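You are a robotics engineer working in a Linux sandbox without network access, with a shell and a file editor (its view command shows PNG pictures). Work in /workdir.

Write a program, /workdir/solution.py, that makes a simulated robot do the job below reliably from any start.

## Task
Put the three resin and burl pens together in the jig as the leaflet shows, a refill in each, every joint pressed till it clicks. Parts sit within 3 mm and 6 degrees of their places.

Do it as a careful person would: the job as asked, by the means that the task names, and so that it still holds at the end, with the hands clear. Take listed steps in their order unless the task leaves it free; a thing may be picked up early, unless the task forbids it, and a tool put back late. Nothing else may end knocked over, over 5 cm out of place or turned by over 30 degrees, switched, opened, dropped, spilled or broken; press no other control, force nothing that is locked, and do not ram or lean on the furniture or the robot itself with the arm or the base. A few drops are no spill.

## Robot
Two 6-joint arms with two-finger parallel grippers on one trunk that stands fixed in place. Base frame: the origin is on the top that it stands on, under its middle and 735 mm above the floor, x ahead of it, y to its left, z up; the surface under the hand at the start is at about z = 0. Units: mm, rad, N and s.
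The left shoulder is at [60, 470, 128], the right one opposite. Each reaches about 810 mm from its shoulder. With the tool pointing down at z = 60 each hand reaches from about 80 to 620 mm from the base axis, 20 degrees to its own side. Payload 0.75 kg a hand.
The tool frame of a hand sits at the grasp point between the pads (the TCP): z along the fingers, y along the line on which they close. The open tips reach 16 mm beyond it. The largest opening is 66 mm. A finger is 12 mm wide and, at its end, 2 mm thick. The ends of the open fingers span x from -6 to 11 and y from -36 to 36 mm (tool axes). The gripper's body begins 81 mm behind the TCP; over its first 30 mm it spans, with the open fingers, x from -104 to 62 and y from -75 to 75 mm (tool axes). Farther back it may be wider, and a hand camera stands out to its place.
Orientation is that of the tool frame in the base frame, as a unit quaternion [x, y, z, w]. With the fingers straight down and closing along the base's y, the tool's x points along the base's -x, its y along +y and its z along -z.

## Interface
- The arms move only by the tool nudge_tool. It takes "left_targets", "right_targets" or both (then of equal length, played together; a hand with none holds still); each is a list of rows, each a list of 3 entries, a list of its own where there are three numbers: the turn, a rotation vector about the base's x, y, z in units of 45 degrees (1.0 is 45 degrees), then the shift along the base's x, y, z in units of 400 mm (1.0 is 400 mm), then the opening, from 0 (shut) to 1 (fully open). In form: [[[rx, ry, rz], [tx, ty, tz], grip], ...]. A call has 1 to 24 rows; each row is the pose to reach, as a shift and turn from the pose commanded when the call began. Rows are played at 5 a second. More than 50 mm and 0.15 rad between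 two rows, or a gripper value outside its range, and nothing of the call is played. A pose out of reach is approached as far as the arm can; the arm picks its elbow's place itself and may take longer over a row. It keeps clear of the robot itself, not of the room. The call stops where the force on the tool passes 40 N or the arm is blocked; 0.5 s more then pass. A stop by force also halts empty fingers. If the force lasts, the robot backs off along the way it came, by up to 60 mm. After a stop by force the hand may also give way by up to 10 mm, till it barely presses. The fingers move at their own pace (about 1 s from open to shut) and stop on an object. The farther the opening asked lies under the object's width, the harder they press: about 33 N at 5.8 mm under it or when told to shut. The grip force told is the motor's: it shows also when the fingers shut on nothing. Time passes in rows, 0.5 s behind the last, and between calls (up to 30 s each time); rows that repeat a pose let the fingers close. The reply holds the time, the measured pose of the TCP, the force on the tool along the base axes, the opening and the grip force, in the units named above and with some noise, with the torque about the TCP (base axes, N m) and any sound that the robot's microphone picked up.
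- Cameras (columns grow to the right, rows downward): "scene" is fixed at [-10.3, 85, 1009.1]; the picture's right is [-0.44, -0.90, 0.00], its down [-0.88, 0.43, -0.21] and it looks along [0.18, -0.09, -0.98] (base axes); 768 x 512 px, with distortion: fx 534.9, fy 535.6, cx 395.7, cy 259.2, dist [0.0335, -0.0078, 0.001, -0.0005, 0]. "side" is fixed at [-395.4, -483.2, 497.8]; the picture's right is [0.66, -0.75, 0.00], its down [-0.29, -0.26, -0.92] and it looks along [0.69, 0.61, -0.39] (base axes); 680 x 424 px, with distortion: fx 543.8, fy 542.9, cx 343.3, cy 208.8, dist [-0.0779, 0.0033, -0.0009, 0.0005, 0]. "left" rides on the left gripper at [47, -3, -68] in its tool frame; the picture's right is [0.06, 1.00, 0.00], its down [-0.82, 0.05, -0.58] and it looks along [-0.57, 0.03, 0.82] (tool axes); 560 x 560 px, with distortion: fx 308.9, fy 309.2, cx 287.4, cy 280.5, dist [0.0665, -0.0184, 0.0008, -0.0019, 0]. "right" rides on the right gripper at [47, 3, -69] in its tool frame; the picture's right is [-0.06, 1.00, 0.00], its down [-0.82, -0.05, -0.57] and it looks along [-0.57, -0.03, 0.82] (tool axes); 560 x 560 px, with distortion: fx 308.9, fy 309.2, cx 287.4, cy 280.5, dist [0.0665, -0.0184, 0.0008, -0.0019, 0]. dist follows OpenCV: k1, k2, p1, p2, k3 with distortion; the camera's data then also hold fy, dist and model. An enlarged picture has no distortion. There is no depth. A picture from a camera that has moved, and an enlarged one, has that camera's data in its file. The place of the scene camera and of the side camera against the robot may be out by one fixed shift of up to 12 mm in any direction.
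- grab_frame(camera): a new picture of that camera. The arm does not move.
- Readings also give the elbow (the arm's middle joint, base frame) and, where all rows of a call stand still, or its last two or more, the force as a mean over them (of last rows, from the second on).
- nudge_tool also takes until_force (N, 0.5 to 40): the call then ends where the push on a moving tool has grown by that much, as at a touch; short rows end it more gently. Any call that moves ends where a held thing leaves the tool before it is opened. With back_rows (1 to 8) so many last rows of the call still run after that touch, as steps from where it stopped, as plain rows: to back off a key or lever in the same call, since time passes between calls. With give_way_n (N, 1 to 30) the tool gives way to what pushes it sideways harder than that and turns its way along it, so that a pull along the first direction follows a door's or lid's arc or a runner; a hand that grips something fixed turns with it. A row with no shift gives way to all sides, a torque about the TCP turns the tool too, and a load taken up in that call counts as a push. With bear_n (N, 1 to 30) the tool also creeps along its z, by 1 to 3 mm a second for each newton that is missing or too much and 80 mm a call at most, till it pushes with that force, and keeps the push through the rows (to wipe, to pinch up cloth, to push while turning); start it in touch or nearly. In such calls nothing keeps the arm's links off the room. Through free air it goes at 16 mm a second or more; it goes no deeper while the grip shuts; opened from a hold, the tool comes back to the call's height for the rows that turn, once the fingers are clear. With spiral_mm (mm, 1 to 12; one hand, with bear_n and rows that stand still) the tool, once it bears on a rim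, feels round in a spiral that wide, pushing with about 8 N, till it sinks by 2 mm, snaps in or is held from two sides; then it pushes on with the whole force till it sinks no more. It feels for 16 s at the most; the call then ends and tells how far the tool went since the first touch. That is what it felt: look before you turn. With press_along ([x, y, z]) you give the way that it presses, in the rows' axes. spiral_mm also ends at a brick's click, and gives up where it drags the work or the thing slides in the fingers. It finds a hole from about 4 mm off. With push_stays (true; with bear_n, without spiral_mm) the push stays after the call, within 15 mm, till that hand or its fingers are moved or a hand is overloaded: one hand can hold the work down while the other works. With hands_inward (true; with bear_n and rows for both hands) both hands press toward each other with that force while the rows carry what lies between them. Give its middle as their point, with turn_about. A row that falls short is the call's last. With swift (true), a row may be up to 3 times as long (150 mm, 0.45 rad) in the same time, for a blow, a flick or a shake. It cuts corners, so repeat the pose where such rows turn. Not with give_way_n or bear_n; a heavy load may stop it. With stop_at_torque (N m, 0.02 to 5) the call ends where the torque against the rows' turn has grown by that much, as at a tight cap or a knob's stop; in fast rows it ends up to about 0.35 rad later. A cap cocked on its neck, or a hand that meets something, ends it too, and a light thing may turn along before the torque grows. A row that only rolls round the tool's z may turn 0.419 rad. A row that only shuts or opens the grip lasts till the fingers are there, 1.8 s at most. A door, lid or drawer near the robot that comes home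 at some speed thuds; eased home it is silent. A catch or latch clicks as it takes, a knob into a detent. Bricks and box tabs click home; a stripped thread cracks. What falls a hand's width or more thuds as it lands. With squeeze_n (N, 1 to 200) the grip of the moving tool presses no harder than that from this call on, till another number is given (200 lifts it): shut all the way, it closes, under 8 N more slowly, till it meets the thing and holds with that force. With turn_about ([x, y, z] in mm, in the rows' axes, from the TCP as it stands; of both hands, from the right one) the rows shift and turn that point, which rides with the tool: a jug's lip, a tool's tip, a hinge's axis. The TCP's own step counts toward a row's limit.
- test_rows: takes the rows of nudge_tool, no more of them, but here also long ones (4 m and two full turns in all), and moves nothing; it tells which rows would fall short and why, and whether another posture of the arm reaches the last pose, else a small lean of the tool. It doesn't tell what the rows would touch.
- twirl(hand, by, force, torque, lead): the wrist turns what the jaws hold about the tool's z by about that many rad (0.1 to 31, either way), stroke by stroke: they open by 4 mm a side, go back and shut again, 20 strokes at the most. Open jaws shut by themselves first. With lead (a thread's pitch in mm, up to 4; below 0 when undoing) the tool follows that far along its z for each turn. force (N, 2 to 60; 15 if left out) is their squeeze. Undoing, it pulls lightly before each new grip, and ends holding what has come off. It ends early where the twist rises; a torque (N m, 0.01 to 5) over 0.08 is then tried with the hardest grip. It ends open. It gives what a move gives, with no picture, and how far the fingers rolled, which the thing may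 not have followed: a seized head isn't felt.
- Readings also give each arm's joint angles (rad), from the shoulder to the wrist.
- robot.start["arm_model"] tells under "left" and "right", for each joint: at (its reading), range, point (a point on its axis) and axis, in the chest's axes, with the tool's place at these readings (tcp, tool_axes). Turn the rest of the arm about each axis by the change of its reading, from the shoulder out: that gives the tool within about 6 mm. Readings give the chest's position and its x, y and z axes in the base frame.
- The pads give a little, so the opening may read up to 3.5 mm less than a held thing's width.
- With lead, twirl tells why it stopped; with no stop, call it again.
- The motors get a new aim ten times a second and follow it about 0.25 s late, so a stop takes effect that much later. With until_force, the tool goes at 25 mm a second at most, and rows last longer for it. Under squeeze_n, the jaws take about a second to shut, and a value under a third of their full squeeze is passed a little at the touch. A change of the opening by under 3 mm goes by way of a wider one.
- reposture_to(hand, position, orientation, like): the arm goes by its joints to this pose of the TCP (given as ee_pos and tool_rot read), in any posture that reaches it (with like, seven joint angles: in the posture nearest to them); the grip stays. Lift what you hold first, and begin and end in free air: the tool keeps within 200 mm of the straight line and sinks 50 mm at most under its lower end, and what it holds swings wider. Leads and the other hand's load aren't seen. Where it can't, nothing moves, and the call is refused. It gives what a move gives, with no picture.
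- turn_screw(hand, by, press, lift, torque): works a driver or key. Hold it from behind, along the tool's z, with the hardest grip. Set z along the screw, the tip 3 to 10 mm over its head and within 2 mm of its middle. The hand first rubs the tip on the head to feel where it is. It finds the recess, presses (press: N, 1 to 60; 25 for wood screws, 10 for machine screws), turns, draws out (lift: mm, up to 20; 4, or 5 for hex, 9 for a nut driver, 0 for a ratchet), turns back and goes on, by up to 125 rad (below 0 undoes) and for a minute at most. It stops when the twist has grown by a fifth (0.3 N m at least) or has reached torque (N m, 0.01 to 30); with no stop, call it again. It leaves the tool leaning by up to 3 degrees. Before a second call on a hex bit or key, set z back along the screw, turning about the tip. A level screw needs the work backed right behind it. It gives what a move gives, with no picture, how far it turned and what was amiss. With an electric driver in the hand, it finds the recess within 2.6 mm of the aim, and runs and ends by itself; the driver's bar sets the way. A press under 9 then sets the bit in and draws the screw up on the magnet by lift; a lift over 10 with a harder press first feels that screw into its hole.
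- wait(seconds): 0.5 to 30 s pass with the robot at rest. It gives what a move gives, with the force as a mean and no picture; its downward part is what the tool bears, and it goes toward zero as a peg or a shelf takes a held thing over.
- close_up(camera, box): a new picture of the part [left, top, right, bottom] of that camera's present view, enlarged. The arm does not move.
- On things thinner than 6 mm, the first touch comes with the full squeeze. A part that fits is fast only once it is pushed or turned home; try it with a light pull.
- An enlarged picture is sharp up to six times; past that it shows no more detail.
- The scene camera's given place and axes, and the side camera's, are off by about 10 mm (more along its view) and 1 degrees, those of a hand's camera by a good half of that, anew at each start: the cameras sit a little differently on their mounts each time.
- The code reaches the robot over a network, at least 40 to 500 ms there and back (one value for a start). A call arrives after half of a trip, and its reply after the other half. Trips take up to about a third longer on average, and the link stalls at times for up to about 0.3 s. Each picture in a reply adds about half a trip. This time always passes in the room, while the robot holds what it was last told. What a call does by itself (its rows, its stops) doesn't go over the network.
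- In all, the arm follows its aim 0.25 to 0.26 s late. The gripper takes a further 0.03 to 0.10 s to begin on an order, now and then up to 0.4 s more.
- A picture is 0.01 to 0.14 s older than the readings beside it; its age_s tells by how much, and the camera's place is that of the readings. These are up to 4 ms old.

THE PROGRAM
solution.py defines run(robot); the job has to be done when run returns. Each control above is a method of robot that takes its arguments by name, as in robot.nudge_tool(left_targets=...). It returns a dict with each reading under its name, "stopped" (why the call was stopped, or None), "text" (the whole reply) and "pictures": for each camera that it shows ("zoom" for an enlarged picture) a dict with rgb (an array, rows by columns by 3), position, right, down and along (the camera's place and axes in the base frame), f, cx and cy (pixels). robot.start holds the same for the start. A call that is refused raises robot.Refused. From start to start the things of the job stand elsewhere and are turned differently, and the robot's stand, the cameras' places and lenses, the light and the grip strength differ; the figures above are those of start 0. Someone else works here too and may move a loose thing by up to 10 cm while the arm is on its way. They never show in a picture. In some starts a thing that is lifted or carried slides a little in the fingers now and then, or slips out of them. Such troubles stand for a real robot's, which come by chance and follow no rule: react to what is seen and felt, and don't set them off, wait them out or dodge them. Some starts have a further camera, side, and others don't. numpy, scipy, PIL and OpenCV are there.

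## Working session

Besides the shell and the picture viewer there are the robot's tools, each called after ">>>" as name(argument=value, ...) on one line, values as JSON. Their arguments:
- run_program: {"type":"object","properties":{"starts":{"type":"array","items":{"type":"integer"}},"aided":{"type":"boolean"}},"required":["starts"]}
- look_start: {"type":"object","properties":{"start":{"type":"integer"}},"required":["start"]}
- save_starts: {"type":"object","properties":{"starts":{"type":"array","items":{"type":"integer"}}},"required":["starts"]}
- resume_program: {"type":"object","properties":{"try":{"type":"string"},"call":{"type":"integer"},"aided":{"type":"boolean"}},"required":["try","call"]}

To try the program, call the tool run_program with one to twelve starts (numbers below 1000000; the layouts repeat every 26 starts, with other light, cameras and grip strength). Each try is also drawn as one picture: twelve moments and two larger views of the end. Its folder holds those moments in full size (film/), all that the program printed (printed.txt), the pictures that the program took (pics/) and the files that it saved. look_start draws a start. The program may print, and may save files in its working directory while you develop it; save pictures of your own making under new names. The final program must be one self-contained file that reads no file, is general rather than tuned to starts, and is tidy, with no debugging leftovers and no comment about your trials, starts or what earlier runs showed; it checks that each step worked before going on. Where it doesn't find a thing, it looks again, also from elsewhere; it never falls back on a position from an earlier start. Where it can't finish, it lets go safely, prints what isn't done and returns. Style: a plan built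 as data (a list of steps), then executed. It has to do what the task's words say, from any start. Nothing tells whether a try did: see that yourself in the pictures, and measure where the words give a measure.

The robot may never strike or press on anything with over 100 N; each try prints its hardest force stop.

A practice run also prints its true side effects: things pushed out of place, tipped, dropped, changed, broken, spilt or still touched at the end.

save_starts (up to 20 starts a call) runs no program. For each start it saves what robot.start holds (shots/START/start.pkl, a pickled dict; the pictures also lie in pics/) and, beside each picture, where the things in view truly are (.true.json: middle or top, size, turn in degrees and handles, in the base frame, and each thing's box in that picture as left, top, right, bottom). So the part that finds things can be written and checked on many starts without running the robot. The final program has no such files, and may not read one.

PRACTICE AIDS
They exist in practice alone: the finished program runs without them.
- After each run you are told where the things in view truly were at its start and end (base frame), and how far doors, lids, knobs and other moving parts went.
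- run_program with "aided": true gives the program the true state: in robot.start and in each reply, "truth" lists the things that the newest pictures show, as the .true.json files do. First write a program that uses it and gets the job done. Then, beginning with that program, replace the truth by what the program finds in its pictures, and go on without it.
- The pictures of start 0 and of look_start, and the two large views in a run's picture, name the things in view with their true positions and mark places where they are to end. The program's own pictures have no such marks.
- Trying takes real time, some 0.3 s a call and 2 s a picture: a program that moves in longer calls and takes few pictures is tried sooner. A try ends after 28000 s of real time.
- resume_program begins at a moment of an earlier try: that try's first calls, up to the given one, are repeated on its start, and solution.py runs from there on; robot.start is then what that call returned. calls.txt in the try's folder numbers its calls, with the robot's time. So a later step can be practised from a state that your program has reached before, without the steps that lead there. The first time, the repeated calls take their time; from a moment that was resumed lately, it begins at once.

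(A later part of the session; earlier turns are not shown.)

>>> run_program(starts=[52,53,54,55,56,57,58,59,60,61,62,63])

```text
start 52: the program ran to its end; ended at 1661 s after 824 calls; force stops 0; side effects: none; picture: runs/053_start52/film.png
truly, at the start (base frame, mm): gold nib middle [217.0, 185.0, 41.0], turned -90.0 degrees; ink refill middle [363.0, -136.0, 71.0], turned -90.0 degrees; silver nib middle [217.0, 237.0, 41.0], turned -90.0 degrees; ink refill middle [364.0, -188.0, 71.0], turned -90.0 degrees; black nib middle [217.0, 289.0, 41.0], turned -90.0 degrees; ink refill middle [364.0, -239.0, 71.0], turned -90.0 degrees; long teal barrel middle [118.0, 171.0, 29.0], turned -33.0 degrees; gold band middle [363.0, 289.0, 38.0], turned -90.0 degrees; short teal barrel middle [410.0, -177.0, 39.0], turned 100.0 degrees; gold clip cap middle [215.0, -187.0, 46.0], turned -90.0 degrees; long red barrel middle [422.0, 290.0, 47.0], turned 25.0 degrees; silver band middle [363.0, 185.0, 38.0], turned -90.0 degrees; short red barrel middle [279.0, -313.0, 21.0], turned 137.0 degrees; silver clip cap middle [215.0, -239.0, 46.0], turned -90.0 degrees; long purple barrel middle [167.0, 58.0, 29.0], turned -35.0 degrees; black band middle [363.0, 237.0, 38.0], turned -90.0 degrees
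truly, at the end (base frame, mm): gold nib middle [271.0, 87.0, 49.0], turned -91.0 degrees; ink refill middle [271.0, 87.0, 111.0], turned -31.0 degrees; silver nib middle [271.0, 25.0, 49.0], turned -102.0 degrees; ink refill middle [271.0, 24.0, 111.0], turned -75.0 degrees; black nib middle [271.0, -37.0, 49.0], turned -116.0 degrees; ink refill middle [271.0, -36.0, 111.0], turned -64.0 degrees; long teal barrel middle [271.0, 87.0, 91.0], turned -21.0 degrees; gold band middle [271.0, 87.0, 129.0], turned -123.0 degrees; short teal barrel middle [271.0, 87.0, 152.0], turned 140.0 degrees; gold clip cap middle [269.0, 87.0, 164.0], turned -87.0 degrees; long red barrel middle [271.0, 24.0, 91.0], turned -16.0 degrees; silver band middle [271.0, 24.0, 129.0], turned -117.0 degrees; short red barrel middle [271.0, 24.0, 152.0], turned -82.0 degrees; silver clip cap middle [269.0, 24.0, 164.0], turned -87.0 degrees; long purple barrel middle [271.0, -36.0, 91.0], turned -50.0 degrees; black band middle [271.0, -36.0, 129.0], turned -113.0 degrees
All three pens are done.

start 53: the program ran to its end; ended at 1174 s after 736 calls; force stops 0; side effects: none; picture: runs/053_start53/film.png
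truly, at the start (base frame, mm): gold nib middle [217.0, -15.0, 41.0], turned -90.0 degrees; ink refill middle [362.0, -336.0, 71.0], turned -90.0 degrees; silver nib middle [217.0, 37.0, 41.0], turned -90.0 degrees; ink refill middle [364.0, -388.0, 71.0], turned -90.0 degrees; black nib middle [217.0, 89.0, 41.0], turned -90.0 degrees; ink refill middle [364.0, -439.0, 71.0], turned -90.0 degrees; long teal barrel middle [361.0, -237.0, 47.0], turned -101.0 degrees; gold band middle [363.0, 89.0, 38.0], turned -90.0 degrees; short teal barrel middle [185.0, -415.0, 39.0], turned -96.0 degrees; gold clip cap middle [215.0, -387.0, 46.0], turned -90.0 degrees; long red barrel middle [427.0, 114.0, 47.0], turned 81.0 degrees; silver band middle [363.0, -15.0, 38.0], turned -90.0 degrees; short red barrel middle [400.0, -71.0, 39.0], turned 71.0 degrees; silver clip cap middle [215.0, -439.0, 46.0], turned -90.0 degrees; long purple barrel middle [379.0, 162.0, 29.0], turned -178.0 degrees; black band middle [363.0, 37.0, 38.0], turned -90.0 degrees
truly, at the end (base frame, mm): gold nib middle [271.0, -113.0, 49.0], turned -108.0 degrees; ink refill middle [271.0, -113.0, 111.0], turned -59.0 degrees; silver nib middle [271.0, -175.0, 49.0], turned -117.0 degrees; ink refill middle [270.0, -176.0, 111.0], turned -54.0 degrees; black nib middle [271.0, -237.0, 49.0], turned -116.0 degrees; ink refill middle [272.0, -237.0, 111.0], turned -53.0 degrees; long teal barrel middle [271.0, -113.0, 91.0], turned -90.0 degrees; gold band middle [271.0, -113.0, 129.0], turned -95.0 degrees; short teal barrel middle [271.0, -113.0, 152.0], turned 143.0 degrees; gold clip cap middle [269.0, -114.0, 164.0], turned -90.0 degrees; long red barrel middle [271.0, -175.0, 91.0],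 turned 52.0 degrees; silver band middle [270.0, -176.0, 129.0], turned -100.0 degrees; short red barrel middle [270.0, -176.0, 152.0], turned 73.0 degrees; silver clip cap middle [268.0, -176.0, 164.0], turned -90.0 degrees; long purple barrel middle [271.0, -237.0, 91.0], turned -151.0 degrees; black band middle [271.0, -237.0, 129.0], turned -106.0 degrees
All three pens are done.

start 54: the program ran to its end; ended at 1497 s after 835 calls; force stops 0; side effects: none; picture: runs/053_start54/film.png
truly, at the start (base frame, mm): gold nib middle [217.0, 85.0, 41.0], turned -90.0 degrees; ink refill middle [362.0, -236.0, 71.0], turned -90.0 degrees; silver nib middle [217.0, 137.0, 41.0], turned -90.0 degrees; ink refill middle [364.0, -288.0, 71.0], turned -90.0 degrees; black nib middle [217.0, 189.0, 41.0], turned -90.0 degrees; ink refill middle [364.0, -339.0, 71.0], turned -90.0 degrees; long teal barrel middle [389.0, -116.0, 47.0], turned 110.0 degrees; gold band middle [363.0, 189.0, 38.0], turned -90.0 degrees; short teal barrel middle [117.0, -137.0, 21.0], turned -164.0 degrees; gold clip cap middle [215.0, -287.0, 46.0], turned -90.0 degrees; long red barrel middle [350.0, 19.0, 47.0], turned 105.0 degrees; silver band middle [363.0, 85.0, 38.0], turned -90.0 degrees; short red barrel middle [124.0, -20.0, 21.0], turned 67.0 degrees; silver clip cap middle [215.0, -339.0, 46.0], turned -90.0 degrees; long purple barrel middle [395.0, 45.0, 47.0], turned -115.0 degrees; black band middle [363.0, 137.0, 38.0], turned -90.0 degrees
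truly, at the end (base frame, mm): gold nib middle [271.0, -13.0, 49.0], turned -103.0 degrees; ink refill middle [271.0, -14.0, 111.0], turned -57.0 degrees; silver nib middle [271.0, -75.0, 49.0], turned -109.0 degrees; ink refill middle [271.0, -76.0, 111.0], turned -61.0 degrees; black nib middle [271.0, -137.0, 49.0], turned -117.0 degrees; ink refill middle [271.0, -137.0, 111.0], turned -42.0 degrees; long teal barrel middle [271.0, -13.0, 91.0], turned 124.0 degrees; gold band middle [271.0, -14.0, 129.0], turned -83.0 degrees; short teal barrel middle [271.0, -14.0, 152.0], turned -173.0 degrees; gold clip cap middle [269.0, -14.0, 164.0], turned -88.0 degrees; long red barrel middle [271.0, -75.0, 91.0], turned 96.0 degrees; silver band middle [271.0, -76.0, 129.0], turned -93.0 degrees; short red barrel middle [271.0, -76.0, 152.0], turned 49.0 degrees; silver clip cap middle [269.0, -76.0, 164.0], turned -91.0 degrees; long purple barrel middle [271.0, -137.0, 91.0], turned -116.0 degrees; black band middle [271.0, -137.0, 129.0], turned -121.0 degrees
All three pens are done.

start 55: the program ran to its end; ended at 1921 s after 1342 calls; force stops 0; side effects: none; picture: runs/053_start55/film.png
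truly, at the start (base frame, mm): gold nib middle [217.0, 185.0, 41.0], turned -90.0 degrees; ink refill middle [362.0, -136.0, 71.0], turned -90.0 degrees; silver nib middle [217.0, 237.0, 41.0], turned -90.0 degrees; ink refill middle [364.0, -188.0, 71.0], turned -90.0 degrees; black nib middle [217.0, 289.0, 41.0], turned -90.0 degrees; ink refill middle [364.0, -239.0, 71.0], turned -90.0 degrees; long teal barrel middle [362.0, -45.0, 47.0], turned 9.0 degrees; gold band middle [363.0, 289.0, 38.0], turned -90.0 degrees; short teal barrel middle [220.0, -317.0, 7.0], turned -12.0 degrees; gold clip cap middle [215.0, -187.0, 46.0], turned -90.0 degrees; long red barrel middle [417.0, 189.0, 47.0], turned 124.0 degrees; silver band middle [363.0, 185.0, 38.0], turned -90.0 degrees; short red barrel middle [152.0, -209.0, 21.0], turned -82.0 degrees; silver clip cap middle [215.0, -239.0, 46.0], turned -90.0 degrees; long purple barrel middle [297.0, 375.0, 7.0], turned 0.0 degrees; black band middle [363.0, 237.0, 38.0], turned -90.0 degrees
truly, at the end (base frame, mm): gold nib middle [271.0, 87.0, 49.0], turned -85.0 degrees; ink refill middle [270.0, 86.0, 111.0], turned -35.0 degrees; silver nib middle [271.0, 25.0, 49.0], turned -100.0 degrees; black nib middle [271.0, -37.0, 49.0], turned -118.0 degrees; long teal barrel middle [271.0, 86.0, 91.0], turned 11.0 degrees; gold band middle [271.0, 86.0, 129.0], turned -124.0 degrees; short teal barrel middle [271.0, 86.0, 152.0], turned -159.0 degrees; gold clip cap middle [269.0, 86.0, 165.0], turned -87.0 degrees; long red barrel middle [271.0, 25.0, 91.0], turned 102.0 degrees; silver band middle [271.0, 25.0, 129.0], turned -101.0 degrees; short red barrel middle [271.0, 24.0, 152.0], turned -83.0 degrees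; silver clip cap middle [269.0, 24.0, 164.0], turned -90.0 degrees; long purple barrel middle [271.0, -38.0, 91.0], turned -143.0 degrees; black band middle [271.0, -38.0, 129.0], turned -137.0 degrees; short purple barrel middle [271.0, -38.0, 152.0], turned 56.0 degrees; black clip cap middle [269.0, -38.0, 164.0], turned -88.0 degrees
TROUBLE teal short barrel no clear way for the right arm
TROUBLE teal short barrel no clear way for the right arm
All three pens are done.

start 56: the program ran to its end; ended at 1593 s after 870 calls; force stops 0; side effects: none; picture: runs/053_start56/film.png
truly, at the start (base frame, mm): gold nib middle [217.0, -15.0, 41.0], turned -90.0 degrees; ink refill middle [363.0, -336.0, 71.0], turned -90.0 degrees; silver nib middle [217.0, 37.0, 41.0], turned -90.0 degrees; ink refill middle [364.0, -388.0, 71.0], turned -90.0 degrees; black nib middle [217.0, 89.0, 41.0], turned -90.0 degrees; ink refill middle [364.0, -439.0, 71.0], turned -90.0 degrees; long teal barrel middle [159.0, -182.0, 29.0], turned 84.0 degrees; gold band middle [363.0, 89.0, 38.0], turned -90.0 degrees; short teal barrel middle [293.0, -364.0, 39.0], turned -96.0 degrees; gold clip cap middle [215.0, -387.0, 46.0], turned -90.0 degrees; long red barrel middle [264.0, 165.0, 29.0], turned 77.0 degrees; silver band middle [363.0, -15.0, 38.0], turned -90.0 degrees; short red barrel middle [144.0, -266.0, 21.0], turned 45.0 degrees; silver clip cap middle [215.0, -439.0, 46.0], turned -90.0 degrees; long purple barrel middle [360.0, -176.0, 47.0], turned 3.0 degrees; black band middle [363.0, 37.0, 38.0], turned -90.0 degrees
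truly, at the end (base frame, mm): gold nib middle [271.0, -113.0, 49.0], turned -101.0 degrees; ink refill middle [271.0, -114.0, 111.0], turned -62.0 degrees; silver nib middle [271.0, -175.0, 49.0], turned -118.0 degrees; ink refill middle [270.0, -175.0, 111.0], turned -53.0 degrees; black nib middle [271.0, -237.0, 49.0], turned -116.0 degrees; ink refill middle [271.0, -237.0, 111.0], turned -38.0 degrees; long teal barrel middle [271.0, -114.0, 91.0], turned 73.0 degrees; gold band middle [271.0, -114.0, 129.0], turned -96.0 degrees; short teal barrel middle [271.0, -114.0, 152.0], turned -62.0 degrees; gold clip cap middle [269.0, -114.0, 164.0], turned -89.0 degrees; long red barrel middle [271.0, -175.0, 91.0], turned 33.0 degrees; silver band middle [271.0, -175.0, 129.0], turned -105.0 degrees; short red barrel middle [271.0, -175.0, 152.0], turned 25.0 degrees; silver clip cap middle [269.0, -175.0, 164.0], turned -90.0 degrees; long purple barrel middle [271.0, -237.0, 91.0], turned 8.0 degrees; black band middle [271.0, -237.0, 129.0], turned -106.0 degrees
All three pens are done.

start 57: the program ran to its end; ended at 1969 s after 907 calls; force stops 0; side effects: none; picture: runs/053_start57/film.png
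truly, at the start (base frame, mm): gold nib middle [217.0, 185.0, 41.0], turned -90.0 degrees; ink refill middle [362.0, -136.0, 71.0], turned -90.0 degrees; silver nib middle [217.0, 237.0, 41.0], turned -90.0 degrees; ink refill middle [364.0, -188.0, 71.0], turned -90.0 degrees; black nib middle [217.0, 289.0, 41.0], turned -90.0 degrees; ink refill middle [364.0, -239.0, 71.0], turned -90.0 degrees; long teal barrel middle [460.0, 297.0, 7.0], turned -89.0 degrees; gold band middle [363.0, 289.0, 38.0], turned -90.0 degrees; short teal barrel middle [408.0, -177.0, 39.0], turned 75.0 degrees; gold clip cap middle [215.0, -187.0, 46.0], turned -90.0 degrees; long red barrel middle [371.0, 58.0, 47.0], turned 34.0 degrees; silver band middle [363.0, 185.0, 38.0], turned -90.0 degrees; short red barrel middle [157.0, -262.0, 7.0], turned 84.0 degrees; silver clip cap middle [215.0, -239.0, 46.0], turned -90.0 degrees; long purple barrel middle [186.0, -84.0, 47.0], turned -171.0 degrees; black band middle [363.0, 237.0, 38.0], turned -90.0 degrees
truly, at the end (base frame, mm): gold nib middle [271.0, 87.0, 49.0], turned -87.0 degrees; ink refill middle [271.0, 87.0, 111.0], turned -42.0 degrees; silver nib middle [271.0, 25.0, 49.0], turned -91.0 degrees; ink refill middle [271.0, 25.0, 111.0], turned -50.0 degrees; black nib middle [271.0, -37.0, 49.0], turned -118.0 degrees; ink refill middle [271.0, -38.0, 111.0], turned -73.0 degrees; long teal barrel middle [271.0, 87.0, 91.0], turned 173.0 degrees; gold band middle [271.0, 87.0, 129.0], turned -121.0 degrees; short teal barrel middle [271.0, 87.0, 152.0], turned 136.0 degrees; gold clip cap middle [269.0, 87.0, 165.0], turned -88.0 degrees; long red barrel middle [271.0, 25.0, 91.0], turned 18.0 degrees;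 silver band middle [271.0, 25.0, 129.0], turned -130.0 degrees; short red barrel middle [270.0, 25.0, 152.0], turned -33.0 degrees; silver clip cap middle [269.0, 25.0, 165.0], turned -90.0 degrees; long purple barrel middle [271.0, -37.0, 91.0], turned 172.0 degrees; black band middle [271.0, -37.0, 129.0], turned -140.0 degrees
All three pens are done.

start 58: the program ran to its end; ended at 1759 s after 963 calls; force stops 0; side effects: none; picture: runs/053_start58/film.png
truly, at the start (base frame, mm): gold nib middle [217.0, 85.0, 41.0], turned -90.0 degrees; ink refill middle [363.0, -236.0, 71.0], turned -90.0 degrees; silver nib middle [217.0, 137.0, 41.0], turned -90.0 degrees; ink refill middle [364.0, -288.0, 71.0], turned -90.0 degrees; black nib middle [217.0, 189.0, 41.0], turned -90.0 degrees; ink refill middle [364.0, -339.0, 71.0], turned -90.0 degrees; long teal barrel middle [478.0, 221.0, 7.0], turned 127.0 degrees; gold band middle [363.0, 189.0, 38.0], turned -90.0 degrees; short teal barrel middle [255.0, -278.0, 39.0], turned -166.0 degrees; gold clip cap middle [215.0, -287.0, 46.0], turned -90.0 degrees; long red barrel middle [312.0, 98.0, 47.0], turned 4.0 degrees; silver band middle [363.0, 85.0, 38.0], turned -90.0 degrees; short red barrel middle [388.0, -17.0, 39.0], turned 158.0 degrees; silver clip cap middle [215.0, -339.0, 46.0], turned -90.0 degrees; long purple barrel middle [167.0, 245.0, 29.0], turned -120.0 degrees; black band middle [363.0, 137.0, 38.0], turned -90.0 degrees
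truly, at the end (base frame, mm): gold nib middle [271.0, -13.0, 49.0], turned -97.0 degrees; ink refill middle [271.0, -13.0, 111.0], turned -55.0 degrees; silver nib middle [271.0, -75.0, 49.0], turned -102.0 degrees; ink refill middle [271.0, -75.0, 111.0], turned -64.0 degrees; black nib middle [271.0, -137.0, 49.0], turned -114.0 degrees; ink refill middle [271.0, -138.0, 111.0], turned -42.0 degrees; long teal barrel middle [271.0, -13.0, 91.0], turned 32.0 degrees; gold band middle [271.0, -13.0, 129.0], turned -136.0 degrees; short teal barrel middle [271.0, -13.0, 152.0], turned -144.0 degrees; gold clip cap middle [269.0, -14.0, 164.0], turned -89.0 degrees; long red barrel middle [271.0, -75.0, 91.0], turned -5.0 degrees; silver band middle [271.0, -75.0, 129.0], turned -116.0 degrees; short red barrel middle [270.0, -75.0, 152.0], turned 172.0 degrees; silver clip cap middle [269.0, -75.0, 164.0], turned -90.0 degrees; long purple barrel middle [271.0, -137.0, 91.0], turned -179.0 degrees; black band middle [271.0, -137.0, 129.0], turned -83.0 degrees
TROUBLE teal long barrel no clear way for the left arm
All three pens are done.

start 59: the program ran to its end; ended at 1916 s after 1088 calls; force stops 0; side effects: none; picture: runs/053_start59/film.png
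truly, at the start (base frame, mm): gold nib middle [217.0, 185.0, 41.0], turned -90.0 degrees; ink refill middle [362.0, -136.0, 71.0], turned -90.0 degrees; silver nib middle [217.0, 237.0, 41.0], turned -90.0 degrees; ink refill middle [364.0, -188.0, 71.0], turned -90.0 degrees; black nib middle [217.0, 289.0, 41.0], turned -90.0 degrees; ink refill middle [364.0, -239.0, 71.0], turned -90.0 degrees; long teal barrel middle [395.0, 264.0, 47.0], turned -105.0 degrees; gold band middle [363.0, 289.0, 38.0], turned -90.0 degrees; short teal barrel middle [406.0, -52.0, 39.0], turned 4.0 degrees; gold clip cap middle [215.0, -187.0, 46.0], turned -90.0 degrees; long red barrel middle [184.0, 375.0, 7.0], turned 15.0 degrees; silver band middle [363.0, 185.0, 38.0], turned -90.0 degrees; short red barrel middle [250.0, -249.0, 39.0], turned -79.0 degrees; silver clip cap middle [215.0, -239.0, 46.0], turned -90.0 degrees; long purple barrel middle [161.0, 173.0, 29.0], turned -28.0 degrees; black band middle [363.0, 237.0, 38.0], turned -90.0 degrees
truly, at the end (base frame, mm): gold nib middle [271.0, 87.0, 49.0], turned -83.0 degrees; ink refill middle [271.0, 86.0, 111.0], turned -29.0 degrees; silver nib middle [271.0, 25.0, 49.0], turned -86.0 degrees; ink refill middle [271.0, 24.0, 111.0], turned -49.0 degrees; black nib middle [271.0, -37.0, 49.0], turned -112.0 degrees; ink refill middle [271.0, -38.0, 111.0], turned -45.0 degrees; long teal barrel middle [271.0, 87.0, 91.0], turned -126.0 degrees; gold band middle [271.0, 86.0, 129.0], turned -126.0 degrees; short teal barrel middle [271.0, 86.0, 152.0], turned 9.0 degrees; gold clip cap middle [269.0, 86.0, 164.0], turned -87.0 degrees; long red barrel middle [271.0, 24.0, 91.0], turned -49.0 degrees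; silver band middle [271.0, 24.0, 129.0], turned -102.0 degrees; short red barrel middle [271.0, 24.0, 152.0], turned 1.0 degrees; silver clip cap middle [269.0, 24.0, 164.0], turned -89.0 degrees; long purple barrel middle [271.0, -38.0, 91.0], turned -18.0 degrees; black band middle [271.0, -38.0, 129.0], turned -131.0 degrees
TROUBLE red long barrel no clear way for the left arm
All three pens are done.

start 60: the program ran to its end; ended at 1268 s after 761 calls; force stops 0; side effects: none; picture: runs/053_start60/film.png
truly, at the start (base frame, mm): gold nib middle [217.0, -15.0, 41.0], turned -90.0 degrees; ink refill middle [363.0, -336.0, 71.0], turned -90.0 degrees; silver nib middle [217.0, 37.0, 41.0], turned -90.0 degrees; ink refill middle [364.0, -388.0, 71.0], turned -90.0 degrees; black nib middle [217.0, 89.0, 41.0], turned -90.0 degrees; ink refill middle [364.0, -439.0, 71.0], turned -90.0 degrees; long teal barrel middle [155.0, -27.0, 29.0], turned 146.0 degrees; gold band middle [363.0, 89.0, 38.0], turned -90.0 degrees; short teal barrel middle [249.0, -523.0, 21.0], turned -113.0 degrees; gold clip cap middle [215.0, -387.0, 46.0], turned -90.0 degrees; long red barrel middle [248.0, 10.0, 47.0], turned -47.0 degrees; silver band middle [363.0, -15.0, 38.0], turned -90.0 degrees; short red barrel middle [403.0, -367.0, 39.0], turned -71.0 degrees; silver clip cap middle [215.0, -439.0, 46.0], turned -90.0 degrees; long purple barrel middle [119.0, -140.0, 29.0], turned 39.0 degrees; black band middle [363.0, 37.0, 38.0], turned -90.0 degrees
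truly, at the end (base frame, mm): gold nib middle [271.0, -113.0, 49.0], turned -103.0 degrees; ink refill middle [270.0, -114.0, 111.0], turned -58.0 degrees; silver nib middle [271.0, -175.0, 49.0], turned -129.0 degrees; ink refill middle [271.0, -176.0, 111.0], turned -56.0 degrees; black nib middle [271.0, -237.0, 49.0], turned -113.0 degrees; ink refill middle [271.0, -238.0, 111.0], turned -48.0 degrees; long teal barrel middle [271.0, -114.0, 91.0], turned 129.0 degrees; gold band middle [271.0, -114.0, 129.0], turned -98.0 degrees; short teal barrel middle [270.0, -114.0, 152.0], turned 24.0 degrees; gold clip cap middle [269.0, -114.0, 164.0], turned -90.0 degrees; long red barrel middle [271.0, -176.0, 91.0], turned -54.0 degrees; silver band middle [271.0, -176.0, 129.0], turned -108.0 degrees; short red barrel middle [271.0, -176.0, 152.0], turned -35.0 degrees; silver clip cap middle [269.0, -176.0, 164.0], turned -90.0 degrees; long purple barrel middle [271.0, -237.0, 91.0], turned 16.0 degrees; black band middle [271.0, -237.0, 129.0], turned -109.0 degrees
All three pens are done.

start 61: the program ran to its end; ended at 1411 s after 755 calls; force stops 0; side effects: none; picture: runs/053_start61/film.png
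truly, at the start (base frame, mm): gold nib middle [217.0, -15.0, 41.0], turned -90.0 degrees; ink refill middle [363.0, -336.0, 71.0], turned -90.0 degrees; silver nib middle [217.0, 37.0, 41.0], turned -90.0 degrees; ink refill middle [364.0, -388.0, 71.0], turned -90.0 degrees; black nib middle [217.0, 89.0, 41.0], turned -90.0 degrees; ink refill middle [364.0, -439.0, 71.0], turned -90.0 degrees; long teal barrel middle [132.0, -169.0, 29.0], turned 154.0 degrees; gold band middle [363.0, 89.0, 38.0], turned -90.0 degrees; short teal barrel middle [120.0, -137.0, 21.0], turned 91.0 degrees; gold clip cap middle [215.0, -387.0, 46.0], turned -90.0 degrees; long red barrel middle [402.0, -128.0, 47.0], turned 177.0 degrees; silver band middle [363.0, -15.0, 38.0], turned -90.0 degrees; short red barrel middle [153.0, -87.0, 21.0], turned 14.0 degrees; silver clip cap middle [215.0, -439.0, 46.0], turned -90.0 degrees; long purple barrel middle [278.0, 101.0, 47.0], turned 150.0 degrees; black band middle [363.0, 37.0, 38.0], turned -90.0 degrees
truly, at the end (base frame, mm): gold nib middle [271.0, -113.0, 49.0], turned -111.0 degrees; ink refill middle [271.0, -113.0, 111.0], turned -60.0 degrees; silver nib middle [271.0, -175.0, 49.0], turned -117.0 degrees; ink refill middle [271.0, -176.0, 111.0], turned -54.0 degrees; black nib middle [271.0, -237.0, 49.0], turned -120.0 degrees; ink refill middle [271.0, -238.0, 111.0], turned -60.0 degrees; long teal barrel middle [271.0, -113.0, 91.0], turned 132.0 degrees; gold band middle [271.0, -113.0, 129.0], turned -98.0 degrees; short teal barrel middle [271.0, -114.0, 152.0], turned 62.0 degrees; gold clip cap middle [269.0, -114.0, 164.0], turned -90.0 degrees; long red barrel middle [271.0, -175.0, 91.0], turned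 -178.0 degrees; silver band middle [271.0, -175.0, 129.0], turned -107.0 degrees; short red barrel middle [271.0, -175.0, 152.0], turned -17.0 degrees; silver clip cap middle [269.0, -175.0, 164.0], turned -90.0 degrees; long purple barrel middle [271.0, -237.0, 91.0], turned 113.0 degrees; black band middle [271.0, -237.0, 129.0], turned -113.0 degrees
All three pens are done.

start 62: the program ran to its end; ended at 1320 s after 799 calls; force stops 0; side effects: none; picture: runs/053_start62/film.png
truly, at the start (base frame, mm): gold nib middle [217.0, 35.0, 41.0], turned -90.0 degrees; ink refill middle [363.0, -286.0, 71.0], turned -90.0 degrees; silver nib middle [217.0, 87.0, 41.0], turned -90.0 degrees; ink refill middle [364.0, -338.0, 71.0], turned -90.0 degrees; black nib middle [217.0, 139.0, 41.0], turned -90.0 degrees; ink refill middle [364.0, -389.0, 71.0], turned -90.0 degrees; long teal barrel middle [151.0, 179.0, 7.0], turned -91.0 degrees; gold band middle [363.0, 139.0, 38.0], turned -90.0 degrees; short teal barrel middle [163.0, -246.0, 21.0], turned -7.0 degrees; gold clip cap middle [215.0, -337.0, 46.0], turned -90.0 degrees; long red barrel middle [398.0, 204.0, 29.0], turned 147.0 degrees; silver band middle [363.0, 35.0, 38.0], turned -90.0 degrees; short red barrel middle [462.0, -390.0, 21.0], turned 63.0 degrees; silver clip cap middle [215.0, -389.0, 46.0], turned -90.0 degrees; long purple barrel middle [194.0, -127.0, 47.0], turned -169.0 degrees; black band middle [363.0, 87.0, 38.0], turned -90.0 degrees
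truly, at the end (base frame, mm): gold nib middle [271.0, -63.0, 49.0], turned -97.0 degrees; ink refill middle [271.0, -63.0, 111.0], turned -58.0 degrees; silver nib middle [271.0, -125.0, 49.0], turned -100.0 degrees; ink refill middle [271.0, -125.0, 111.0], turned -61.0 degrees; black nib middle [271.0, -187.0, 49.0], turned -132.0 degrees; ink refill middle [270.0, -188.0, 111.0], turned -52.0 degrees; long teal barrel middle [271.0, -63.0, 91.0], turned -12.0 degrees; gold band middle [271.0, -63.0, 129.0], turned -115.0 degrees; short teal barrel middle [271.0, -63.0, 152.0], turned 53.0 degrees; gold clip cap middle [269.0, -63.0, 164.0], turned -90.0 degrees; long red barrel middle [271.0, -125.0, 91.0], turned 28.0 degrees; silver band middle [271.0, -125.0, 129.0], turned -99.0 degrees; short red barrel middle [271.0, -125.0, 152.0], turned 109.0 degrees; silver clip cap middle [269.0, -125.0, 164.0], turned -90.0 degrees; long purple barrel middle [271.0, -188.0, 91.0], turned 165.0 degrees; black band middle [270.0, -188.0, 129.0], turned -104.0 degrees
TROUBLE teal long barrel no clear way for the left arm
All three pens are done.

start 63: the program ran to its end; ended at 1873 s after 1010 calls; force stops 0; side effects: none; picture: runs/053_start63/film.png
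truly, at the start (base frame, mm): gold nib middle [217.0, 185.0, 41.0], turned -90.0 degrees; ink refill middle [363.0, -136.0, 71.0], turned -90.0 degrees; silver nib middle [217.0, 237.0, 41.0], turned -90.0 degrees; ink refill middle [364.0, -188.0, 71.0], turned -90.0 degrees; black nib middle [217.0, 289.0, 41.0], turned -90.0 degrees; ink refill middle [364.0, -239.0, 71.0], turned -90.0 degrees; long teal barrel middle [408.0, 244.0, 47.0], turned 86.0 degrees; gold band middle [363.0, 289.0, 38.0], turned -90.0 degrees; short teal barrel middle [132.0, 52.0, 21.0], turned -53.0 degrees; gold clip cap middle [215.0, -187.0, 46.0], turned -90.0 degrees; long red barrel middle [439.0, 354.0, 29.0], turned 41.0 degrees; silver band middle [363.0, 185.0, 38.0], turned -90.0 degrees; short red barrel middle [139.0, -235.0, 21.0], turned -63.0 degrees; silver clip cap middle [215.0, -239.0, 46.0], turned -90.0 degrees; long purple barrel middle [182.0, -119.0, 47.0], turned 75.0 degrees; black band middle [363.0, 237.0, 38.0], turned -90.0 degrees
truly, at the end (base frame, mm): gold nib middle [271.0, 87.0, 49.0], turned -91.0 degrees; ink refill middle [271.0, 86.0, 111.0], turned -36.0 degrees; silver nib middle [271.0, 25.0, 49.0], turned -99.0 degrees; ink refill middle [271.0, 25.0, 111.0], turned -65.0 degrees; black nib middle [271.0, -37.0, 49.0], turned -115.0 degrees; ink refill middle [271.0, -37.0, 111.0], turned -67.0 degrees; long teal barrel middle [271.0, 87.0, 91.0], turned 51.0 degrees; gold band middle [271.0, 87.0, 129.0], turned -126.0 degrees; short teal barrel middle [271.0, 87.0, 152.0], turned -37.0 degrees; gold clip cap middle [269.0, 86.0, 165.0], turned -86.0 degrees; long red barrel middle [271.0, 25.0, 91.0], turned -12.0 degrees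; silver band middle [271.0, 25.0, 129.0], turned -116.0 degrees; short red barrel middle [271.0, 25.0, 152.0], turned -69.0 degrees; silver clip cap middle [269.0, 25.0, 164.0], turned -90.0 degrees; long purple barrel middle [271.0, -37.0, 91.0], turned 79.0 degrees; black band middle [271.0, -37.0, 129.0], turned -116.0 degrees
TROUBLE purple long barrel it is not where it was
All three pens are done.
```

```bash
cd /workdir && python3 tools/stats.py 053; for s in 52 55 57 63; do echo == $s; grep "stands" runs/053_start$s/out.txt | tail -3; grep -c snap runs/053_start$s/out.txt; grep -c "pop" runs/053_start$s/out.txt; done; ls runs/053_start55 | head -20; ls runs/053_start55/film
```

```text
## 053_start52 All three pens are done.
   505 teal short barrel takes 1 aims 9 F 14
   667 gold clip cap takes 1 aims 4 F 11 pop
## 053_start53 All three pens are done.
## 053_start54 All three pens are done.
   671 silver clip cap takes 3 aims 5 F 11 slid@735[0,0,6][-1,0,0] pop pop
## 053_start55 All three pens are done.
   227 purple long barrel takes 2 aims 4 F 14 tight-7 slid@420[0,-2,0][3,0,-2]
   636 red refill takes 1 aims 2 F 0 tight-1
   719 teal short barrel takes 2 aims 0 F 0 tight-22 T:for the right arm
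   852 teal short barrel takes 0 aims 0 F 0 tight-12 T:for the right arm
   1055 gold clip cap takes 1 aims 4 F 14 pop
   1109 silver clip cap takes 4 aims 4 F 14 pop
   1244 black clip cap takes 2 aims 5 F 14 pop slid@1317[0,0,7][0,0,2]
## 053_start56 All three pens are done.
   697 silver clip cap takes 4 aims 5 F 11 slid@713[2,0,27][0,1,-1] slid@716[-2,-1,-12][-1,0,0] pop
## 053_start57 All three pens are done.
   551 red short barrel takes 1 aims 4 F 14 slid@568[0,-8,0][8,0,-2]
   710 silver clip cap takes 2 aims 5 F 11
   855 black clip cap? takes 1 aims 0 F 14 pop pop
## 053_start58 All three pens are done.
   118 teal long barrel takes 2 aims 0 F 0 tight-18 T:for the left arm
   156 teal long barrel takes 0 aims 2 F 14 tight-7
   382 silver band takes 1 aims 11 F 9
   796 silver clip cap takes 3 aims 4 F 11 slid@811[0,-1,-21][0,0,0] pop
## 053_start59 All three pens are done.
   149 red long barrel takes 2 aims 0 F 0 tight-18 T:for the left arm
   691 teal short barrel takes 1 aims 10 F 14
   887 gold clip cap takes 1 aims 6 F 11 pop slid@934[0,-1,5][0,0,2]
   1045 black clip cap? takes 1 aims 0 F 8 pop slid@1077[0,1,6][0,0,1]
## 053_start60 All three pens are done.
## 053_start61 All three pens are done.
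## 053_start62 All three pens are done.
   127 teal long barrel takes 1 aims 0 F 0 tight-10 T:for the left arm
## 053_start63 All three pens are done.
   212 purple long barrel takes 1 aims 0 F 0 T:not where it was
   709 gold clip cap takes 1 aims 5 F 11 pop
   760 silver clip cap takes 3 aims 6 F 11 slid@775[0,-1,9][1,1,0] pop
   878 black clip cap takes 4 aims 4 F 8 pop
== 52
   stands [-0.5  0.1 -0.3] 3.1
   stands [ 0.4 -1.  -0.2] 2.7
   stands [-0.2  1.7 -0.5] 0.4
13
1
== 55
   stands [ 0.  -0.7 -0.4] 2.8
   stands [-0.2  0.1  0.1] -0.2
   stands [-0.2 -1.1 -0.6] 1.2
15
3
== 57
   stands [-0.5  0.2  0.1] -0.0
   stands [-1.6 -1.4 -0.6] 0.2
   stands [-0.4  0.4 -0.5] 0.5
14
2
== 63
   stands [-0.2 -0.4 -0.5] 3.8
   stands [-0.3 -0.2 -0.4] -0.3
   stands [ 0.1  0.2 -0.7] 0.1
15
3
calls.txt
film
film.png
log.pkl
out.txt
pics
printed.txt
solution.py
state_0028.pkl
state_0044.pkl
state_0063.pkl
state_0074.pkl
state_0099.pkl
state_0113.pkl
state_0133.pkl
state_0153.pkl
state_0179.pkl
state_0193.pkl
state_0227.pkl
state_0415.pkl
00_0s.png
01_52s.png
02_106s.png
03_177s.png
04_282s.png
05_437s.png
06_706s.png
07_870s.png
08_1077s.png
09_1326s.png
10_1632s.png
11_1921s.png
```

```bash
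cd /workdir && for s in 52 55 57 63; do echo "=========== $s"; grep -n -B7 -A5 "pop" runs/053_start$s/out.txt | grep -v "settle" | cut -c1-190 | head -60; done
```

```text
=========== 52
775-   fit 699 teal short barrel 58/72 [-18.7  62.4 131.1] axis [0.5 0.3] moved [ 0.1  0.3 -0. ]
776-   aim 0.4 5.2 
777-   dip [ 0.5 -1.1 -3.1]
778-   bear 3 [1.1 0.9 0.2] [-0.3  0.5] [ 0.5 -8.1 -2.   3.7  6.   6.6] 12.6
779-   bear 6 [ 1.4  0.2 -0.3] [-0.3  0.2] [ 0.5 -3.4 -0.3  5.6  2.1  2.5] 12.6
780-   ! call 703 ['heard: snap'] None
781-   bear 9 [ 1.4 -1.4 -1.1] [-0.3  0.3] [ 0.6  0.2 -7.2  7.3  1.  -4.6] 12.6
782:   ! call 704 ['heard: pop'] None
783-   bear 11 [ 0.8 -2.3 -1.5] [-0.1  0.4] [ 0.4  2.2 -7.9  4.7 -2.9 -3.1] 12.6
784-   bear 9 [ 0.2 -2.5 -1.3] [0.1 0.4] [ 0.6  1.6 -3.5  0.5 -7.9 -2.4] 12.6
785-   ! call 706 ['heard: snap'] None
786-   bear 3 [-0.3 -0.8 -0.9] [0.2 0.2] [ 0.4  0.7 -1.4 -2.3 -2.5  0.4] 12.6
787-   bear 0 [ 0.  -0.7 -0.7] [0.1 0.1] [ 0.3  0.1 -1.6 -0.3 -1.6 -0.4] 12.6
=========== 55
903-   dip [ 0.  -0.5 -1.8]
904-   bear 3 [ 1.4 -1.4 -0.3] [-0.   0.7] [ 0.6 -7.1 -4.1  3.  -0.6 -1.3] 13.0
905-   bear 6 [ 1.5 -1.5 -0.6] [-0.2  0.4] [ 1.5 -1.3 -2.   4.1 -3.1  0.5] 13.0
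906-   ! call 1087 ['heard: snap'] None
907-   bear 9 [ 1.5 -1.3 -1.8] [-0.2  0.3] [ 1.7 -0.5 -6.4  4.2  1.4 -1. ] 12.6
908-   bear 11 [ 2.1 -2.5 -2. ] [-0.3  0.5] [ 1.8  0.9 -6.1  7.3 -3.5 -1.9] 12.6
909-   bear 9 [ 2.1 -2.7 -2. ] [-0.3  0.5] [ 1.9  1.2 -5.7  7.1 -4.7 -1.5] 12.6
910:   ! call 1090 ['heard: pop'] None
911-   bear 3 [-0.  -1.2 -1.5] [0.3 0.4] [ 1.4 -1.7  3.8 -4.9 -8.3  5.5] 12.6
912-   bear 0 [ 1.2 -0.3 -0.7] [-0.1  0.2] [ 1.8 -2.4  3.3  0.5 -2.4  4.6] 12.6
913-   ! call 1092 ['heard: snap'] None
914-   bear 12 [ 1.6 -3.7 -2.2] [-0.2  0.8] [  1.8   2.6 -11.6   5.9  -4.2  -0.8] 12.6
915-   bear 14 [ 1.6 -4.3 -3. ] [-0.1  0.9] [ 1.9  2.7 -9.   5.  -9.   0.8] 13.0
--
1001-   fit 1168 silver clip cap 96/103 [-19.7   1.4 165.6] axis [-0.3  0.6] moved [-0.3  0.2 -0.1]
1004-   width 13.0 hold error [-0.3  0.   0.8]
1005-   put roll 0 cost 1.87
1006-   clip -1 1.16 1.16
1007-   fit 1173 held silver clip cap 65/68 [-19.5   1.5 165.3] axis [-0.2  0.8] change [-0.1  0.1  0.1] [ 0.   0.  -0.4]
1008:   ! call 1174 ['heard: pop'] None
--
1153-   width 12.6 hold error [ 0.6  0.2 -0.7]
1154-   put roll 0 cost 1.3
1155-   clip 2 1.14 1.14
1156-   fit 1305 held black clip cap 61/78 [-19.8 -63.7 165.2] axis [-0.2 -0.8] change [-0.3 -0.2 -0.6] [ 0.3 -0.   0. ]
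1159:   ! call 1308 ['heard: pop'] None
1161-   straight [-0.5 -1.1  1.8] [-0.3 -1.2]
1162-   bear 3 [ 0.1 -2.2  0.1] [0.2 0.1] [  2.9   5.5 -15.5  -1.6   6.7   3.4] 12.6
1163-   bear 6 [ 0.4 -1.3 -0.1] [0.2 0.2] [ 2.7 -0.6 -1.1 -1.7 -3.3  3.4] 12.6
1164-   ! call 1312 ['heard: snap'] None
=========== 57
981-   width 12.9 hold error [-0.8 -0.3 -0.4]
982-   put roll 0 cost 1.28
983-   clip 1 1.19 1.19
984-   fit 873 held black clip cap 58/66 [-20.1 -63.9 165.6] axis [-0.6 -1.4] change [ 0.7  0.  -0. ] [0.7 0.8 0.1]
985:   ! call 875 ['heard: pop'] None
--
995-   straight [ 0.1 -0.   0.7] [-0.  -0.3]
996-   bear 3 [-0.6 -1.9  0.4] [0.2 0.2] [ 1.4  3.8 -8.2 -1.9 -0.7  3.3] 12.5
997-   bear 6 [-0.4 -1.6  0.2] [0.2 0.2] [ 1.5  2.5 -5.9 -1.8 -1.6  3.3] 12.5
998-   ! call 887 ['heard: snap'] None
999-   bear 9 [ 0.  -0.  -0.8] [ 0.2 -0.2] [ 1.8  2.  -7.6 -3.7  7.1  3.3] 12.5
1000-   bear 11 [ 0.  -0.1 -0.9] [ 0.2 -0.1] [ 1.8  1.5 -3.7 -3.7  3.2  3.4] 12.5
1001-   bear 9 [ 0.9  0.6 -1. ] [-0.  -0.2] [ 1.9 -0.2 -1.  -1.6  5.1  3.4] 12.5
1002:   ! call 890 ['heard: pop'] None
1003-   bear 3 [ 0.3 -1.1 -1.2] [0.1 0.2] [ 1.5 -0.4 -0.8  0.2 -2.9  3.4] 12.5
1004-   bear 0 [ 0.8 -0.2 -0.8] [-0. -0.] [ 1.5 -0.7  1.4  0.2 -0.4  3.4] 12.5
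1005-   ! call 892 ['heard: snap'] None
1006-   bear 12 [ 1.1  0.4 -1.3] [-0.1 -0.1] [ 1.5 -0.5 -1.7  0.2  5.1  3.4] 12.5
1007-   bear 14 [ 0.7  0.3 -2.1] [ 0.  -0.1] [ 1.9 -0.5 -2.8 -1.7  4.9  3.4] 12.5
=========== 63
806-   fit 742 teal short barrel 57/77 [-18.9  62.3 130.8] axis [0.4 0.1] moved [-0.2 -0.  -0.1]
807-   aim 0.7 5.2 
808-   dip [-0.1 -1.4 -0.4]
809-   bear 3 [ 0.1 -1.2  0.2] [0.2 1.1] [-0.8 -5.1 -9.2  0.1  2.9  1.3] 12.6
810-   bear 6 [ 1.5 -2.5 -0.4] [-0.3  0.5] [  1.    3.  -11.7   7.2   0.8  -2. ] 12.6
811-   ! call 746 ['heard: snap'] None
812-   bear 9 [ 0.6 -2.8 -1.9] [0.1 0.5] [  1.2   3.  -12.4   1.9  -0.9  -2.9] 12.6
813:   ! call 747 ['heard: pop'] None
814-   bear 11 [-0.3 -2.1 -2.4] [0.3 0.4] [ 1.1  2.4 -6.9 -3.4 -3.4 -0.2] 12.6
815-   ! call 748 ['heard: snap'] None
816-   bear 9 [-0.4 -1.8 -2.4] [0.3 0.4] [ 0.8 -0.4 -0.5 -3.9 -7.7  0.6] 12.8
817-   bear 3 [-0.2 -0.  -2.6] [0.2 0.1] [ 0.7 -0.5 -2.4 -3.   2.1  0.7] 12.8
818-   bear 0 [-0.1 -0.5 -2.6] [0.2 0.1] [ 0.9 -0.4 -1.9 -3.  -0.5  1. ] 12.8
--
913-   fit 826 silver clip cap 91/102 [-23.4  -0.4 165.9] axis [-2.3  0. ] moved [ 0.3 -0.5  0.2]
916-   width 12.8 hold error [-0.3 -0.4  0.8]
917-   put roll 0 cost 1.73
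918-   clip 0 1.21 1.21
919-   fit 831 held silver clip cap 60/65 [-23.1   0.3 166.1] axis [-2.8  0.5] change [-0.5 -0.5 -0.2] [ 0.5  0.  -0.2]
920:   ! call 833 ['heard: pop'] None
--
1050-   width 12.8 hold error [0.1 0.4 1. ]
1051-   put roll 0 cost 1.89
1052-   clip -1 1.22 1.22
1053-   fit 953 held black clip cap 60/73 [-20.7 -61.  165.5] axis [-0.7  0.9] change [ 0.3 -0.   0.1] [-0.2  0.4 -0.1]
1057:   ! call 957 ['heard: pop'] None
1059-   straight [-0.3  0.4  1.3] [-1.   0.8]
1060-   bear 3 [-1.9  2.8 -0.1] [-0.1 -0. ] [-6.4 -6.1  4.6  0.8  2.2  1.6] 12.8
1061-   ! call 960 ['heard: snap'] None
1062-   bear 6 [-1.6  1.9 -1.4] [0.  0.2] [-5.2 -6.6  5.2  0.9 -1.3  1.6] 12.8
```

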